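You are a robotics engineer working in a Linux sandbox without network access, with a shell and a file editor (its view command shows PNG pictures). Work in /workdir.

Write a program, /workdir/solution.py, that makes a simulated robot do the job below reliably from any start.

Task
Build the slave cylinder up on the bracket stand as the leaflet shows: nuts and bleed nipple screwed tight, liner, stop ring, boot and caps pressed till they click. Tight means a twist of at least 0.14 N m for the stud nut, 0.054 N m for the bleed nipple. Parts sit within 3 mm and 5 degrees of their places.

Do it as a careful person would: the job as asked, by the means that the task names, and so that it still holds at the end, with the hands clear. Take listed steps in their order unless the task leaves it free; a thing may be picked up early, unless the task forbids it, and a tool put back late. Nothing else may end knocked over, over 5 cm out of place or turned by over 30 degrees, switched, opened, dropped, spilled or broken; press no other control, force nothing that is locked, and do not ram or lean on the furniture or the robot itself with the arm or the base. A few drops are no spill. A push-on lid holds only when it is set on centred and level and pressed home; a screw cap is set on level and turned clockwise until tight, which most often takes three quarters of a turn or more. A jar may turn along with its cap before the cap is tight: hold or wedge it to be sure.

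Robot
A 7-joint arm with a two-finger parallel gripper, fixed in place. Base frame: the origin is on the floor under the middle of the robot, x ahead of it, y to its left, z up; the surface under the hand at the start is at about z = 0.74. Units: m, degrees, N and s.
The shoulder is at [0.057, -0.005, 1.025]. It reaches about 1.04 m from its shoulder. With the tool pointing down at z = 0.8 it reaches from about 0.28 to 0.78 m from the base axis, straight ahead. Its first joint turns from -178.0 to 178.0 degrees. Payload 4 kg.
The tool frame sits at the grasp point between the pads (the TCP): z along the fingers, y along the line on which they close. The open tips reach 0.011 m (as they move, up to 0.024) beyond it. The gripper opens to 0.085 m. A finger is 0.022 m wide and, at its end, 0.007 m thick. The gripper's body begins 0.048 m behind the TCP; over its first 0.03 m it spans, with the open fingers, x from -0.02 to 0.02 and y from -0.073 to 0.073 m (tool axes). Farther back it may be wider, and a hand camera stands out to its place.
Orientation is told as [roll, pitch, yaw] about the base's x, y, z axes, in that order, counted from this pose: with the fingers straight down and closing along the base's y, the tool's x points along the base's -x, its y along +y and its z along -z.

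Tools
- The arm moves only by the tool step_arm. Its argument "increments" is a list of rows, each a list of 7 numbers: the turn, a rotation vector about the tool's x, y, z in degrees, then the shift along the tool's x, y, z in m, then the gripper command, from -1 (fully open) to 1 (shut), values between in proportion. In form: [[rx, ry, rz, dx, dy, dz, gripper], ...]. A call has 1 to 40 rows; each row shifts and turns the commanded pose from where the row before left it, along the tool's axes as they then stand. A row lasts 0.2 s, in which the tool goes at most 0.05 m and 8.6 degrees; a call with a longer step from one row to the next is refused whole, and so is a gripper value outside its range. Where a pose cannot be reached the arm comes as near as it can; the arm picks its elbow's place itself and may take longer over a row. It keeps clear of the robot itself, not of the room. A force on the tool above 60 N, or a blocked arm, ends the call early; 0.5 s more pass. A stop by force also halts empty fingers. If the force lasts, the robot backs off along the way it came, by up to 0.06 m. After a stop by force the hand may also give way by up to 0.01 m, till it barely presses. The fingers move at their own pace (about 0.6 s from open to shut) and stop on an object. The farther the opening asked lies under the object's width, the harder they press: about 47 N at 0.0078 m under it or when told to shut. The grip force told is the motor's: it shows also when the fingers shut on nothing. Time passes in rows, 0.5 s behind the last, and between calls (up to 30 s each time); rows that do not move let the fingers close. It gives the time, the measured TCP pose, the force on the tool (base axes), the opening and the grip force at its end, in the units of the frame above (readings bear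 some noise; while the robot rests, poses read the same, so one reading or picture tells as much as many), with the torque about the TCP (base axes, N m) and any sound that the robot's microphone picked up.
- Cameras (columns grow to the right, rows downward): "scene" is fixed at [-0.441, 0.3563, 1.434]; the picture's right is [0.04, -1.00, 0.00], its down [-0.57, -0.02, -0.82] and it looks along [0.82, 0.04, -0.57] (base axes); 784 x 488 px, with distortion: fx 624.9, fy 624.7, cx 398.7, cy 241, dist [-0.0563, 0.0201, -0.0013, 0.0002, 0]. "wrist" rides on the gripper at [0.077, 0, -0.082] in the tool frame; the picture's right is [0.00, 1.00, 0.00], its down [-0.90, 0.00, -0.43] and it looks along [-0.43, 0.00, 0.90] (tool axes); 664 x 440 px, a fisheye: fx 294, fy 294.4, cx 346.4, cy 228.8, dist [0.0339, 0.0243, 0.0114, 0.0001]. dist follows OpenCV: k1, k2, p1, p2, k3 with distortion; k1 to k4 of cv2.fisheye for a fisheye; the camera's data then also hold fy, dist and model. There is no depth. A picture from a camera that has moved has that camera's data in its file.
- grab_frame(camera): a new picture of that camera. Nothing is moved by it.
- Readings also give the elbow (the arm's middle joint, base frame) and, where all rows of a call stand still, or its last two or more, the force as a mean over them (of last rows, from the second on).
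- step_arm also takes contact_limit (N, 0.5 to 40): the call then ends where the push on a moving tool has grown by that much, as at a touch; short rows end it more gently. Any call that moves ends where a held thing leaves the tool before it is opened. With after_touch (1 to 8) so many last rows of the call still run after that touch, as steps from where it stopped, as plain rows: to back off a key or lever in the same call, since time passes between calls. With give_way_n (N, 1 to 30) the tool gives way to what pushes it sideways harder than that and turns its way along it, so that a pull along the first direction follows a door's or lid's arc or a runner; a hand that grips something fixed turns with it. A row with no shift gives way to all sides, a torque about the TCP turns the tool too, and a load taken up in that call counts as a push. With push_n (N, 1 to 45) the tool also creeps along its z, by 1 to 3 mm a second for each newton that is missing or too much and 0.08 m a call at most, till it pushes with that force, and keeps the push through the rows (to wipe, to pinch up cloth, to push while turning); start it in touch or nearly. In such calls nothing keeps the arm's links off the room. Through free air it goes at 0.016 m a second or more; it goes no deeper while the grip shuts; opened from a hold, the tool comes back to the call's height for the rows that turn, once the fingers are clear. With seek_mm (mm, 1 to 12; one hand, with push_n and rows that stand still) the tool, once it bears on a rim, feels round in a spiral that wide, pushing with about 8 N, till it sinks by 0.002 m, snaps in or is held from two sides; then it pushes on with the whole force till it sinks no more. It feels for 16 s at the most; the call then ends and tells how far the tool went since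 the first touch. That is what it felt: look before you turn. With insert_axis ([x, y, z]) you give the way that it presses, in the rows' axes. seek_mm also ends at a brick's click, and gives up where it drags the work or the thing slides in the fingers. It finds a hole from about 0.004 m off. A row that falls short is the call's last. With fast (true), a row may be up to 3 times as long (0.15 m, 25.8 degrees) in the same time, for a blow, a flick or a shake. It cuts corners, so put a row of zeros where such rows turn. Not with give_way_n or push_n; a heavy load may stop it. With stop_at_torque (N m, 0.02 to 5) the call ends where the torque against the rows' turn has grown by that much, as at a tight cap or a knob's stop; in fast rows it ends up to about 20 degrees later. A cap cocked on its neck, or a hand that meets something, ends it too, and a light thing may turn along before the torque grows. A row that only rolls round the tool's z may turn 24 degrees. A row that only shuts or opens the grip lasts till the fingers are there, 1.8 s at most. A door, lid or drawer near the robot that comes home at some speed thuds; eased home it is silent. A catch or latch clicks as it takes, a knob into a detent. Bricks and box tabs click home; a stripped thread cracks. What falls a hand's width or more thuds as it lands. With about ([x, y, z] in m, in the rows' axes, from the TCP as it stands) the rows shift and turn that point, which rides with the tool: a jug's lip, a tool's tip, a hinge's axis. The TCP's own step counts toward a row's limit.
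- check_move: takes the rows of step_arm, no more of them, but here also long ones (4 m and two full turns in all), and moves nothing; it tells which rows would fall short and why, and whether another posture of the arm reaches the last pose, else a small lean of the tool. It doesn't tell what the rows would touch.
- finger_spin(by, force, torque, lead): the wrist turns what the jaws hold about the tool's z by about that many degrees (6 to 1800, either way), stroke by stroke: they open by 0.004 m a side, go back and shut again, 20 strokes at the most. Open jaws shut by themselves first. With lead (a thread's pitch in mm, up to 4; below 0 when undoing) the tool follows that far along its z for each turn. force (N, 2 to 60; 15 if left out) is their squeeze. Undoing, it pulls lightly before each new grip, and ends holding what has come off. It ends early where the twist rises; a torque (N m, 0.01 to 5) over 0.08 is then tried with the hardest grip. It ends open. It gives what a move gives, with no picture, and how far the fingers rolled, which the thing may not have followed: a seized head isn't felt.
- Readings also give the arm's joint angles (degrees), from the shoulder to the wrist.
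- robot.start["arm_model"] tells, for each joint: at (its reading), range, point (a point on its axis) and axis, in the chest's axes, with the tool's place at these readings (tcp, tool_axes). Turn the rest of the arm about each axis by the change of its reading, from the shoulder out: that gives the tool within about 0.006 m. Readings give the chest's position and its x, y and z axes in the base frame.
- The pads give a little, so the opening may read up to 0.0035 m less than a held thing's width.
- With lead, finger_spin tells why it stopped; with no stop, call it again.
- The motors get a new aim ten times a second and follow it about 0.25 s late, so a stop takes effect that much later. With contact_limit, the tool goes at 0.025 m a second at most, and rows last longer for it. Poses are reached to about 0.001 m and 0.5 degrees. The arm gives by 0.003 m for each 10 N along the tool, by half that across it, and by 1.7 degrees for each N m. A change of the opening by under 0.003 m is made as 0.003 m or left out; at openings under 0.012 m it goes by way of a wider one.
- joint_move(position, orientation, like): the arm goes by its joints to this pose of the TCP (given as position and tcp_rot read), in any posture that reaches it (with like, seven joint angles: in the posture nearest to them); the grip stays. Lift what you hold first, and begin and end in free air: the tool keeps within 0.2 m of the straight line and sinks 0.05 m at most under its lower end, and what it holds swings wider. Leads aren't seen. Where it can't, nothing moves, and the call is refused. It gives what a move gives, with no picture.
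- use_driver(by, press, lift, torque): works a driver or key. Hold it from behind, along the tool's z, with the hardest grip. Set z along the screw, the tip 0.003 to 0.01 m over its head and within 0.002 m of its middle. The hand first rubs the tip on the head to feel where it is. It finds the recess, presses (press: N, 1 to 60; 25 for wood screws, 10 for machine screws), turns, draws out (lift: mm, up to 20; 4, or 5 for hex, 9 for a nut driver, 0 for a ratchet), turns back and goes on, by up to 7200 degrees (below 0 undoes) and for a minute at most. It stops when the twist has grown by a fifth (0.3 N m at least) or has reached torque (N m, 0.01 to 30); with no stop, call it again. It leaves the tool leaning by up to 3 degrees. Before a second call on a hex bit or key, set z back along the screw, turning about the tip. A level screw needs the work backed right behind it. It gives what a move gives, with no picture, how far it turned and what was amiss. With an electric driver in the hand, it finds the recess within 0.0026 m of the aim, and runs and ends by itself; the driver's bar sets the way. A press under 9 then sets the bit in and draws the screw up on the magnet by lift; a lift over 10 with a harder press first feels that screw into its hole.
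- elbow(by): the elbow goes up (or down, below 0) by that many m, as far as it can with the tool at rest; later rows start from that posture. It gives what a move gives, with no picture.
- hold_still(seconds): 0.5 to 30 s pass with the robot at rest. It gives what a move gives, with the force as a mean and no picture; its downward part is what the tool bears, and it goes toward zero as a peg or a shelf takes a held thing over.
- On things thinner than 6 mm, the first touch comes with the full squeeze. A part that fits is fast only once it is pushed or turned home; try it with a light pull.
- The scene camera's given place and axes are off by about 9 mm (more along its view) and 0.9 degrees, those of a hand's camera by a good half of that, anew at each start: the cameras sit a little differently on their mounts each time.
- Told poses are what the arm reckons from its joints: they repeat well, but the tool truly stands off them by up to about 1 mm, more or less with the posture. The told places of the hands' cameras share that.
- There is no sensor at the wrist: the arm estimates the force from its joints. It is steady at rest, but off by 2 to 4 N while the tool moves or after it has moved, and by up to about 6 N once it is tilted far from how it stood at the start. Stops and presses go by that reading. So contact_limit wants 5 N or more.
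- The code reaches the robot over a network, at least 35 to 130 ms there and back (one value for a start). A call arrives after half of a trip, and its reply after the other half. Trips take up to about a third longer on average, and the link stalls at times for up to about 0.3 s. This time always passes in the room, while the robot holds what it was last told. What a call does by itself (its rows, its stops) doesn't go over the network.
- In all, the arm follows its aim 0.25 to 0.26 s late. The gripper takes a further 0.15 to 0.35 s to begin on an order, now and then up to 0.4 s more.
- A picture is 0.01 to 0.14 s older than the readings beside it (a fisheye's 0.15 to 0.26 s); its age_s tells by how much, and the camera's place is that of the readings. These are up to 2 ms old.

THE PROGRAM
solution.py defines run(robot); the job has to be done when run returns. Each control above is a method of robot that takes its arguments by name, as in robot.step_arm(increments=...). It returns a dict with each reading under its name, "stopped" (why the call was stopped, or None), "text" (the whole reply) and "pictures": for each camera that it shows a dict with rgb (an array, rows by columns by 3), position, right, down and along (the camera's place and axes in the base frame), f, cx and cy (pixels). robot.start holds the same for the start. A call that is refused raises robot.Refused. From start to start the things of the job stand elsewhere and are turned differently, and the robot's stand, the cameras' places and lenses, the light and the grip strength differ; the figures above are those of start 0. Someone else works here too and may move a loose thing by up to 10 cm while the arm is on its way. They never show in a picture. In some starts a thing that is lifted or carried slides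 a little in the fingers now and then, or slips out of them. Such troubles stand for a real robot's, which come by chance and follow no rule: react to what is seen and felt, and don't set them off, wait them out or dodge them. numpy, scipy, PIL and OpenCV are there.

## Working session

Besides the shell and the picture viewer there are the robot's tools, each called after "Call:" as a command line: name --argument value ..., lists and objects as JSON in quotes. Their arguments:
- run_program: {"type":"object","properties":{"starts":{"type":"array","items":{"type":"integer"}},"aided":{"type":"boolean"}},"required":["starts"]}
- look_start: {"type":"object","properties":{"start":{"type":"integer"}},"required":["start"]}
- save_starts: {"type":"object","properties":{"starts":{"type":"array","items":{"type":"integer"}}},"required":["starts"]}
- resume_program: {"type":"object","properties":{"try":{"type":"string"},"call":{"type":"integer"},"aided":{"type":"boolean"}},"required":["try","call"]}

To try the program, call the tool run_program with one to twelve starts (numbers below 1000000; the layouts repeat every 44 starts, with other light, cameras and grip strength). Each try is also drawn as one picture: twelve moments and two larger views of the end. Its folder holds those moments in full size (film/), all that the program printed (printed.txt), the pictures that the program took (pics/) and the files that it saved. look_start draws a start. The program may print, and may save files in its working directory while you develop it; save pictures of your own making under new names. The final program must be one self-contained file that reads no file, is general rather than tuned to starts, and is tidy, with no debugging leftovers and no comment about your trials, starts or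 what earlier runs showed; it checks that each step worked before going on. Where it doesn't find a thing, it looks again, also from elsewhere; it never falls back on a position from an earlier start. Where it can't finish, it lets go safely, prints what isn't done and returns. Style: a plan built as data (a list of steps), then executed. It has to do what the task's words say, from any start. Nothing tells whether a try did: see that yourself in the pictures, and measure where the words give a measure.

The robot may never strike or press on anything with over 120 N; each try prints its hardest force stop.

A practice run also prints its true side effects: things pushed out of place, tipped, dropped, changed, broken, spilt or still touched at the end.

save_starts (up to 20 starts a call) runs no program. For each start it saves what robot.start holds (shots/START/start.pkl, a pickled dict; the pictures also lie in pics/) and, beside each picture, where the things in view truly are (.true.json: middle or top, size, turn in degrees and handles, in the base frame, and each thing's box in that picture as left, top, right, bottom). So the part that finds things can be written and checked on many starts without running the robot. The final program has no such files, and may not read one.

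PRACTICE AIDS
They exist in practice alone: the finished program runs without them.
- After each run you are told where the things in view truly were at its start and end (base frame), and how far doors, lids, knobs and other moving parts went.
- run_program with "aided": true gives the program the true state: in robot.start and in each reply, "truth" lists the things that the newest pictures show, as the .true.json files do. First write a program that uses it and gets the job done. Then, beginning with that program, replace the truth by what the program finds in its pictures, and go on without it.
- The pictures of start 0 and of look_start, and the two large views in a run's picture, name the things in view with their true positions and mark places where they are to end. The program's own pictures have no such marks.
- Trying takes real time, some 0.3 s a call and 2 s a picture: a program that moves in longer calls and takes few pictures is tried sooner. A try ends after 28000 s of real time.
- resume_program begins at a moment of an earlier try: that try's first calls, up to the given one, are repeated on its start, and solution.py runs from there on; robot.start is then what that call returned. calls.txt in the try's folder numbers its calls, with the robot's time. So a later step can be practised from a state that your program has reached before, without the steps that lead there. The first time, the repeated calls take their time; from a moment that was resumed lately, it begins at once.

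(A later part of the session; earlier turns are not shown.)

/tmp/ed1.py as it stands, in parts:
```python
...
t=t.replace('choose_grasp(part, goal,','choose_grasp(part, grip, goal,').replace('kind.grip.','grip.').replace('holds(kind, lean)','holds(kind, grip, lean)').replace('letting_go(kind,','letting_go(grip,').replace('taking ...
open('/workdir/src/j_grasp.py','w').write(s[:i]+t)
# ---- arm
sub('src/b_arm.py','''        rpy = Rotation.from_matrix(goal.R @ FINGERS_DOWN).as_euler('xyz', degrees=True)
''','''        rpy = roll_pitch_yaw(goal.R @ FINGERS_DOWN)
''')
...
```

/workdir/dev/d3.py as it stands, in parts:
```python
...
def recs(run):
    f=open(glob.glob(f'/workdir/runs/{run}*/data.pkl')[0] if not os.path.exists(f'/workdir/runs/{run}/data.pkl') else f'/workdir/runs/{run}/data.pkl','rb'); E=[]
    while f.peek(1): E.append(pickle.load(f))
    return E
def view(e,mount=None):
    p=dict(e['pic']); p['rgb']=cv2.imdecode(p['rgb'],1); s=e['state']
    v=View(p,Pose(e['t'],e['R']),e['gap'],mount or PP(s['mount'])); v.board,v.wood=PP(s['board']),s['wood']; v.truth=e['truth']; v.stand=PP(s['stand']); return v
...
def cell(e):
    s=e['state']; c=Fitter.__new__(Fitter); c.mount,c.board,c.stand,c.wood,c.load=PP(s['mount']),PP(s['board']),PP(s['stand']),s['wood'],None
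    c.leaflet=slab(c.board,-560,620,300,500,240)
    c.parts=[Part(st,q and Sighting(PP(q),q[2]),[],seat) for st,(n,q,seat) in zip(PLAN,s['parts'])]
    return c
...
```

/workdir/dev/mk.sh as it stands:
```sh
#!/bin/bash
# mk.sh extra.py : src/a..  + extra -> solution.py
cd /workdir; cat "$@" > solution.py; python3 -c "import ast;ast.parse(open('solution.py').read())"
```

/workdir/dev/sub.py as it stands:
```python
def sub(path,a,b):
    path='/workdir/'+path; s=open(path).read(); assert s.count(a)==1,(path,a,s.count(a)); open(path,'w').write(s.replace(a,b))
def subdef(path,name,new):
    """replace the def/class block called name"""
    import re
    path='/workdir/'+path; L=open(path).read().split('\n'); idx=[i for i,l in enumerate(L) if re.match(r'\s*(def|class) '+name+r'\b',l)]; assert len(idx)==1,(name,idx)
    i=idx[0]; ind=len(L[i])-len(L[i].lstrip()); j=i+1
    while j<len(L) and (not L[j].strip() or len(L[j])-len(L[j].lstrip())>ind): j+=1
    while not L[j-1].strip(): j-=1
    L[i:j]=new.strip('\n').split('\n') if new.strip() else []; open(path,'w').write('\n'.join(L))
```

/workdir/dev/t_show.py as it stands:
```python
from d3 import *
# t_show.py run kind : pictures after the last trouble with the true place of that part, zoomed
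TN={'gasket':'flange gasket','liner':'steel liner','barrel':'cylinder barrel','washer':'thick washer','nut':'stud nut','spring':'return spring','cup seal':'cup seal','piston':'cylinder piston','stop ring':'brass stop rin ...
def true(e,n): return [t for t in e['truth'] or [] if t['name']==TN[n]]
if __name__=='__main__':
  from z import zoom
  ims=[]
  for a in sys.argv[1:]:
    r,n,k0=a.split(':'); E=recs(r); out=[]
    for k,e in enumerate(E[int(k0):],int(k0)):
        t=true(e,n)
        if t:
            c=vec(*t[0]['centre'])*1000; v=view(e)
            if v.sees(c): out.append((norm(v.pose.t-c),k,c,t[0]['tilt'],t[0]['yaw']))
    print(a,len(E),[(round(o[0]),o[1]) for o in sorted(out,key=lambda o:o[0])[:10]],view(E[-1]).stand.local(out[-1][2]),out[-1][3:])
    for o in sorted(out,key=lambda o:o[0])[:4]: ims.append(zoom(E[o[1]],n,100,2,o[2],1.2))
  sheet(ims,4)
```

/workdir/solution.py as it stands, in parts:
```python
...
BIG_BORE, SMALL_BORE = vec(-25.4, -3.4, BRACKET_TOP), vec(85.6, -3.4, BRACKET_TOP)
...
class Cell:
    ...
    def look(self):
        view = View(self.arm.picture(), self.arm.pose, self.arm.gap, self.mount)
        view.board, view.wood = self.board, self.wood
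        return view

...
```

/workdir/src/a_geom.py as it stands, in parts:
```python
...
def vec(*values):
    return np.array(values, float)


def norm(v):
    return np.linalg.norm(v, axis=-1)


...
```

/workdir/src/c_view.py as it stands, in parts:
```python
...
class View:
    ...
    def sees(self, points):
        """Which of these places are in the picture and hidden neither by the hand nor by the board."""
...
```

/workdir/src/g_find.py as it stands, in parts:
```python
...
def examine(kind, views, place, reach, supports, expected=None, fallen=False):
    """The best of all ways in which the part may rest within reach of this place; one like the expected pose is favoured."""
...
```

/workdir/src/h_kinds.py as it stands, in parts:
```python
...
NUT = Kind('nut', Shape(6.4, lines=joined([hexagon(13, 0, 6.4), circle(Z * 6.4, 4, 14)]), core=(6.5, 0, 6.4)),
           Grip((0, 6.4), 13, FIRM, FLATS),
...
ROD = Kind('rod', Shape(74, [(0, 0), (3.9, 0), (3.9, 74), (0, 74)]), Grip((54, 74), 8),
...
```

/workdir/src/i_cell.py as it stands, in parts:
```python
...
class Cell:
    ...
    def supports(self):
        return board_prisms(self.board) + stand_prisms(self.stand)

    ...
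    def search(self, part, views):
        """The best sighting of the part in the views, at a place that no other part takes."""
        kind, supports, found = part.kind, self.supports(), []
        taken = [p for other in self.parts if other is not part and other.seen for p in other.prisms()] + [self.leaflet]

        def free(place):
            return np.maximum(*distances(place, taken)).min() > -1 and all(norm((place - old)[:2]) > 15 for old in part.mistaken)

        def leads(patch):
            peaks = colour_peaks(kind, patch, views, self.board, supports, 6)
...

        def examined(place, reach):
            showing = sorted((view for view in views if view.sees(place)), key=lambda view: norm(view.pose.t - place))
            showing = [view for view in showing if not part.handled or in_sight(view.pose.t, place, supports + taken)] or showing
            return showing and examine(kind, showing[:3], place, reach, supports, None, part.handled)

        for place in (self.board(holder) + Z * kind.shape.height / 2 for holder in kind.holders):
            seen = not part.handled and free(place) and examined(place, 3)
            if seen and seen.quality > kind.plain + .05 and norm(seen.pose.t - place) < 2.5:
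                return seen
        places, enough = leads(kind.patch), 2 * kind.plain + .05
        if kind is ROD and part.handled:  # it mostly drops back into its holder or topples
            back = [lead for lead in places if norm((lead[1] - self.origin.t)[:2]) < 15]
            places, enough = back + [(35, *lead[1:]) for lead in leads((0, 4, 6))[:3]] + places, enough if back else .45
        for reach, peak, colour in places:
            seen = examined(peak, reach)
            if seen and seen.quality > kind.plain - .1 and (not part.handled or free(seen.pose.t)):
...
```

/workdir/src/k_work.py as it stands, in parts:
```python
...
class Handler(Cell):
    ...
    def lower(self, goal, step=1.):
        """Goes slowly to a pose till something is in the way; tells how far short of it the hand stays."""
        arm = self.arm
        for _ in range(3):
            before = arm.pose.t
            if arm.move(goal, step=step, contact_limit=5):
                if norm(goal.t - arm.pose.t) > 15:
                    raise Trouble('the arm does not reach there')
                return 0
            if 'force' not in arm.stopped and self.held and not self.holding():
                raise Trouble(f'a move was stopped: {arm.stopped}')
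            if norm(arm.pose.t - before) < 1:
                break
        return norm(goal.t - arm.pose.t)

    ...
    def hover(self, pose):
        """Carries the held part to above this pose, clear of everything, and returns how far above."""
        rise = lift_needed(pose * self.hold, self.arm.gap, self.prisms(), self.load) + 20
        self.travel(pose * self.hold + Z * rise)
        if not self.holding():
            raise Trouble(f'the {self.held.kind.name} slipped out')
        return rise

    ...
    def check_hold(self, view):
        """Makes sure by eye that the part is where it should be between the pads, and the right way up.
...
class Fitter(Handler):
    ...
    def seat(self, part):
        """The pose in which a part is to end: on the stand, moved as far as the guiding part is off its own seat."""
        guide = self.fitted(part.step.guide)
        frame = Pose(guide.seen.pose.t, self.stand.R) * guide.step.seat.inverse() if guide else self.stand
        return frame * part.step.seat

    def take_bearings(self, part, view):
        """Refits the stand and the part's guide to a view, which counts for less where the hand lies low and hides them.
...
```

```bash
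cd /workdir && tail -1 /tmp/o1; cat > dev/t_h2.py <<'E'
from t_show import *
import sys
for r in sys.argv[1:]:
    try: E=recs(r)
    except Exception: continue
    # groups of 3 consecutive high views in which the true thing is away from the holder
    done=set()
    for k in range(8,len(E)-2):
        es=E[k:k+3]
        if any(e['t'][2]<752+140 or not e['state']['board'] for e in es) or k-1 in done or k-2 in done: continue
        done.add(k); c=cell(es[-1]); V=[view(e) for e in es]; out=[]
        for kind in (WASHER,NUT,ROD):
            for h in kind.holders:
                place=c.board(h)+Z*kind.shape.height/2
                sh=sorted((v for v in V if v.sees(place)),key=lambda v:norm(v.pose.t-place))
                if not sh or norm(sh[0].pose.t-place)>420: continue
                there=any(norm(vec(*t['centre'])*1000-place)<6 for e in es for t in (e['truth'] or []) if 'centre' in t)
                if there: continue
                s=examine(kind,sh[:3],place,3,c.supports())
                ok=s.quality>kind.plain+.05 and norm(s.pose.t-place)<2.5
                out.append(f"{kind.name} q{s.quality:.2f} d{norm(s.pose.t-place):.1f}{' FALSE' if ok else ''}")
        if out: print(r,k,' | '.join(out),flush=True)
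E
cd dev; (timeout 500 python t_h2.py $(ls ../runs | grep -E '^061') > /tmp/o1 2>&1 &); timeout 500 python t_h2.py $(ls ../runs | grep -E '^05[02]') > /tmp/o2 2>&1; cat /tmp/o1 /tmp/o2 | cut -c1-200 | head -70
```

```text
062_start105 0.89 washer st [-315.4  -65.2    9.2] 0.87 | washer st [-265.4  -65.3    9.2] 0.76 | rod st [354.8  44.5  36. ] 0.19 | nut st [-315.4 -120.    11.2] 0.60 | nut st [-265.3 -120.    11.2] 0.46
061_start43 70 rod q-0.38 d3.9
061_start45 72 washer q-0.04 d8.9
061_start45 75 washer q-0.08 d7.7 | washer q-0.01 d8.3 | nut q-0.04 d5.5 | nut q0.04 d8.3
061_start45 83 washer q-0.00 d8.2
061_start45 88 washer q-0.02 d6.0
050_start19 62 rod q-0.35 d0.7
050_start21 62 rod q-0.35 d0.6
050_start29 63 rod q-0.32 d0.4
```

```bash
cd /workdir && python3 - <<'E'
import sys; sys.path.insert(0,'dev')
from sub import *
sub('src/i_cell.py','seen.quality > kind.plain + .05 and norm','seen.quality > kind.plain and norm')
sub('src/i_cell.py','"""The best sighting of the part in the views, at a place that no other part takes."""','"""The best sighting of the part in the views, on a holder or else anywhere, at a place that no other part takes."""')
E
awk 'length>130{print FILENAME": "FNR}' src/*.py; cp -r src /tmp/src_bak10; dev/mk.sh src/*.py dev/hook.py; cat dev/hook.py | head -60; cat dev/G
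```

```text
# ---- dev hook: records pictures and a log
import pickle as _pk, time as _tm, traceback as _tb, copy as _cp
np.set_printoptions(suppress=True,linewidth=200,precision=1)
_TAG=['']; _C=[None]; _N=[0]; _PIC=[0]
_TRUE={'gasket':'flange gasket','liner':'steel liner','barrel':'cylinder barrel','washer':'thick washer','nut':'stud nut','spring':'return spring','cup seal':'cup seal','piston':'cylinder piston','stop ring':'brass stop ring','bleed nipple':'bleed nipple','red cap':'red dust cap','rod':'clutch rod','boot':'rubber boot','blue tip':'blue rod tip'}
def _log(*a):
    with open('log.txt','a') as f: print('%4d %6.0f'%(_N[0],_C[0].arm.reply['t'] if _C[0] else 0),*a,file=f)
def _tip(c):
    a=c.arm; return 'tip %s tilt %.0f gap %.1f sq %.0f F %s %s %s'%(c.stand.local(a.pose((0,0,tip_reach(a.gap)))) if c.stand else '',tilt(a.pose),a.gap,a.squeeze,a.force,(a.stopped or '')[12:40],'')
def _truth(c,kind):
    return ['%s %s %s'%(c.stand.local(vec(*t['centre'])*1000),t['tilt'],t['yaw']) for t in (getattr(c,'truth',None) or []) if t['name']==_TRUE[kind.name]]
_init=Cell.__init__
def _init2(self,robot,plan):
    class P:
        Refused=robot.Refused; start=robot.start
        def __getattr__(s,n):
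            f=getattr(robot,n)
            def g(**k):
                _N[0]+=1
                try: r=f(**k)
                except robot.Refused as e: _log('   ! refused',n,e); _N[0]-=1; raise
                if n!='grab_frame' and (r.get('heard') or (r.get('stopped') and 'changed by as much' not in r['stopped'])): _log('   !',n,r.get('stopped'),r.get('heard'))
                return r
            return g
    _init(self,P(),plan); _C[0]=self
Cell.__init__=_init2
_look=Cell.look
def _look2(self):
    r=self.arm.robot.grab_frame(camera='wrist'); p=dict(r['pictures']['wrist'])
    self.arm.picture=lambda: r['pictures']['wrist']
    v=_look(self); p['rgb']=cv2.imencode('.png',p['rgb'])[1]
    st=dict(mount=(self.mount.t,self.mount.R),wood=self.wood,board=self.board and (self.board.t,self.board.R),stand=self.stand and (self.stand.t,self.stand.R),parts=[(q.kind.name,q.seen and (q.seen.pose.t,q.seen.pose.R,q.seen.attitude),q.fitted) for q in self.parts],hold=self.held and (self.held.kind.name,self.hold.t,self.hold.R))
    with open('data.pkl','ab') as f: _pk.dump(dict(name=_TAG[0],pic=p,t=self.arm.pose.t,R=self.arm.pose.R,gap=self.arm.gap,truth=r.get('truth'),q=self.arm.joints,time=self.arm.reply['t'],state=st,call=_N[0]),f)
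    self.truth=r.get('truth'); _PIC[0]+=1
    return v
Cell.look=_look2
def _save(c):
    pp=lambda p:p and (p.t,p.R)
    _pk.dump(dict(mount=pp(c.mount),board=pp(c.board),stand=pp(c.stand),leaflet=c.leaflet,wood=c.wood,aim=pp(c.arm.aim),opening=c.arm.opening,parts=[(q.seen and (pp(q.seen.pose),q.seen.attitude),q.fitted) for q in c.parts]),open('state%04d.pkl'%_N[0],'wb'))
def _restore(robot,path):
    d=_pk.load(open(path,'rb')); P=lambda p:p and Pose(*p); c=Fitter(robot,PLAN); _N[0]=int(path[-8:-4])
    c.mount,c.board,c.stand,c.leaflet,c.wood,c.arm.aim,c.arm.opening=P(d['mount']),P(d['board']),P(d['stand']),d['leaflet'],d['wood'],P(d['aim']),d['opening']
    for q,(s,seat) in zip(c.parts,d['parts']): q.seen,q.fitted=s and Sighting(P(s[0]),s[1]),seat
    return c
def _wrap(name,info=None):
    f=getattr(Fitter,name)
    def g(self,*a,**k):
        part=a[0] if a and hasattr(a[0],'kind') else None; old=_TAG[0]
        if part: _TAG[0]=f'{name} {part.kind.name}'
        t0=_tm.process_time()
        try: r=f(self,*a,**k)
        except Trouble as e:
            if not getattr(e,'told',0): _log('TROUBLE',_TAG[0],e,'|',_tip(self),'pic',_PIC[0]-1,_truth(self,part.kind) if part and self.stand else ''); e.told=1
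            raise
        finally: _TAG[0]=old
        if name not in('locate','bring','check','check_hold'): _log(name,part.kind.name if part else '',info(self,r,*a) if info else _tip(self),'cpu %.0f'%(_tm.process_time()-t0),'pic',_PIC[0]-1)
        if name in('fit','survey'): _save(self)
        return r
    g.__name__=name; setattr(Fitter,name,g)
#!/bin/bash
# G run pattern [n] [skip] [width]: log lines from the first match of pattern
grep -v -E "^ *[0-9]+ +[0-9]+ (fit|take|bear_down|set_down|lay_anew|free_hand|press|sink) " /workdir/runs/$1/log.txt | sed -E 's/^ *([0-9]+) +[0-9]+ /\1 /; s/ +/ /g; s/cpu [0-9]+ //; s/ow [0-9]+: the force on the tool/STOP/; s/\[ /[/g; s/ \]/]/g; s/take_bearings/tb/; s/height_over_seat/hos/; s/ pic / p/; s/ stand \[[^]]*\] match/ m/' | grep -m1 -A$(( ${3:-20} + ${4:-0} )) -E "$2" | tail -n +$(( ${4:-0} + 1 )) | cut -c1-${5:-150}
```

Call:
run_program --starts '[106]' --aided true

```text
start 106: the program ran to its end; ended at 1970 s after 816 calls; force stops 0; side effects: none; picture: runs/064_start106/film.png
truly, at the start (base frame, m): flange gasket middle [0.535, 0.403, 0.761], turned -90.0 degrees; cylinder barrel middle [0.423, 0.283, 0.793], turned -90.0 degrees; thick washer middle [0.435, 0.415, 0.761], turned -90.0 degrees; thick washer middle [0.435, 0.365, 0.761], turned -90.0 degrees; return spring middle [0.511, -0.114, 0.769], turned -177.0 degrees; cup seal middle [0.47, -0.313, 0.757], turned -150.0 degrees; cylinder piston middle [0.619, -0.169, 0.752], turned 89.0 degrees; clutch rod middle [0.545, -0.255, 0.789], turned -90.0 degrees; steel liner middle [0.53, 0.285, 0.76], turned -90.0 degrees; stud nut middle [0.38, 0.415, 0.763], turned -90.0 degrees; stud nut middle [0.38, 0.365, 0.763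], turned -90.0 degrees; brass stop ring middle [0.481, -0.242, 0.756], turned 119.0 degrees; bleed nipple middle [0.59, -0.247, 0.758], turned 0.0 degrees; red dust cap middle [0.584, -0.109, 0.758], turned -147.0 degrees; rubber boot middle [0.547, -0.323, 0.77], turned -119.0 degrees; blue rod tip middle [0.589, -0.074, 0.76], turned -112.0 degrees
truly, at the end (base frame, m): flange gasket middle [0.497, 0.012, 0.821], turned -90.0 degrees; cylinder barrel middle [0.501, 0.012, 0.81], turned -90.0 degrees; thick washer middle [0.496, -0.027, 0.83], turned -55.0 degrees; clutch rod middle [0.497, 0.015, 0.868], turned -113.0 degrees; steel liner middle [0.497, 0.125, 0.812], turned -115.0 degrees; stud nut middle [0.497, 0.052, 0.834], turned 18.0 degrees; stud nut middle [0.497, -0.028, 0.834], turned -163.0 degrees; bleed nipple middle [0.464, 0.014, 0.845], turned 128.0 degrees; red dust cap middle [0.464, 0.014, 0.856], turned -173.0 degrees; rubber boot middle [0.497, 0.014, 0.862], turned -114.0 degrees; blue rod tip middle [0.497, 0.015, 0.903], turned -137.0 degrees; bracket stand middle [0.497, 0.07, 0.797], turned -90.0 degrees; slave cylinder job board middle [0.435, 0.07, 0.758], turned -90.0 degrees; slave cylinder leaflet middle [0.736, 0.101, 0.873], turned -83.0 degrees; box spanner middle [0.32, 0.34, 0.812], turned -90.0 degrees
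Mishap: a move was stopped: stopped in row 4: the held thing left the tool; the commanded pose is now the measured one.
Mishap: the stop ring is no longer where it was.
Mishap: the stand is not to be made out.
Mishap: the stand is not to be made out.
Mishap: the stand is not to be made out.
The slave cylinder is built.
```

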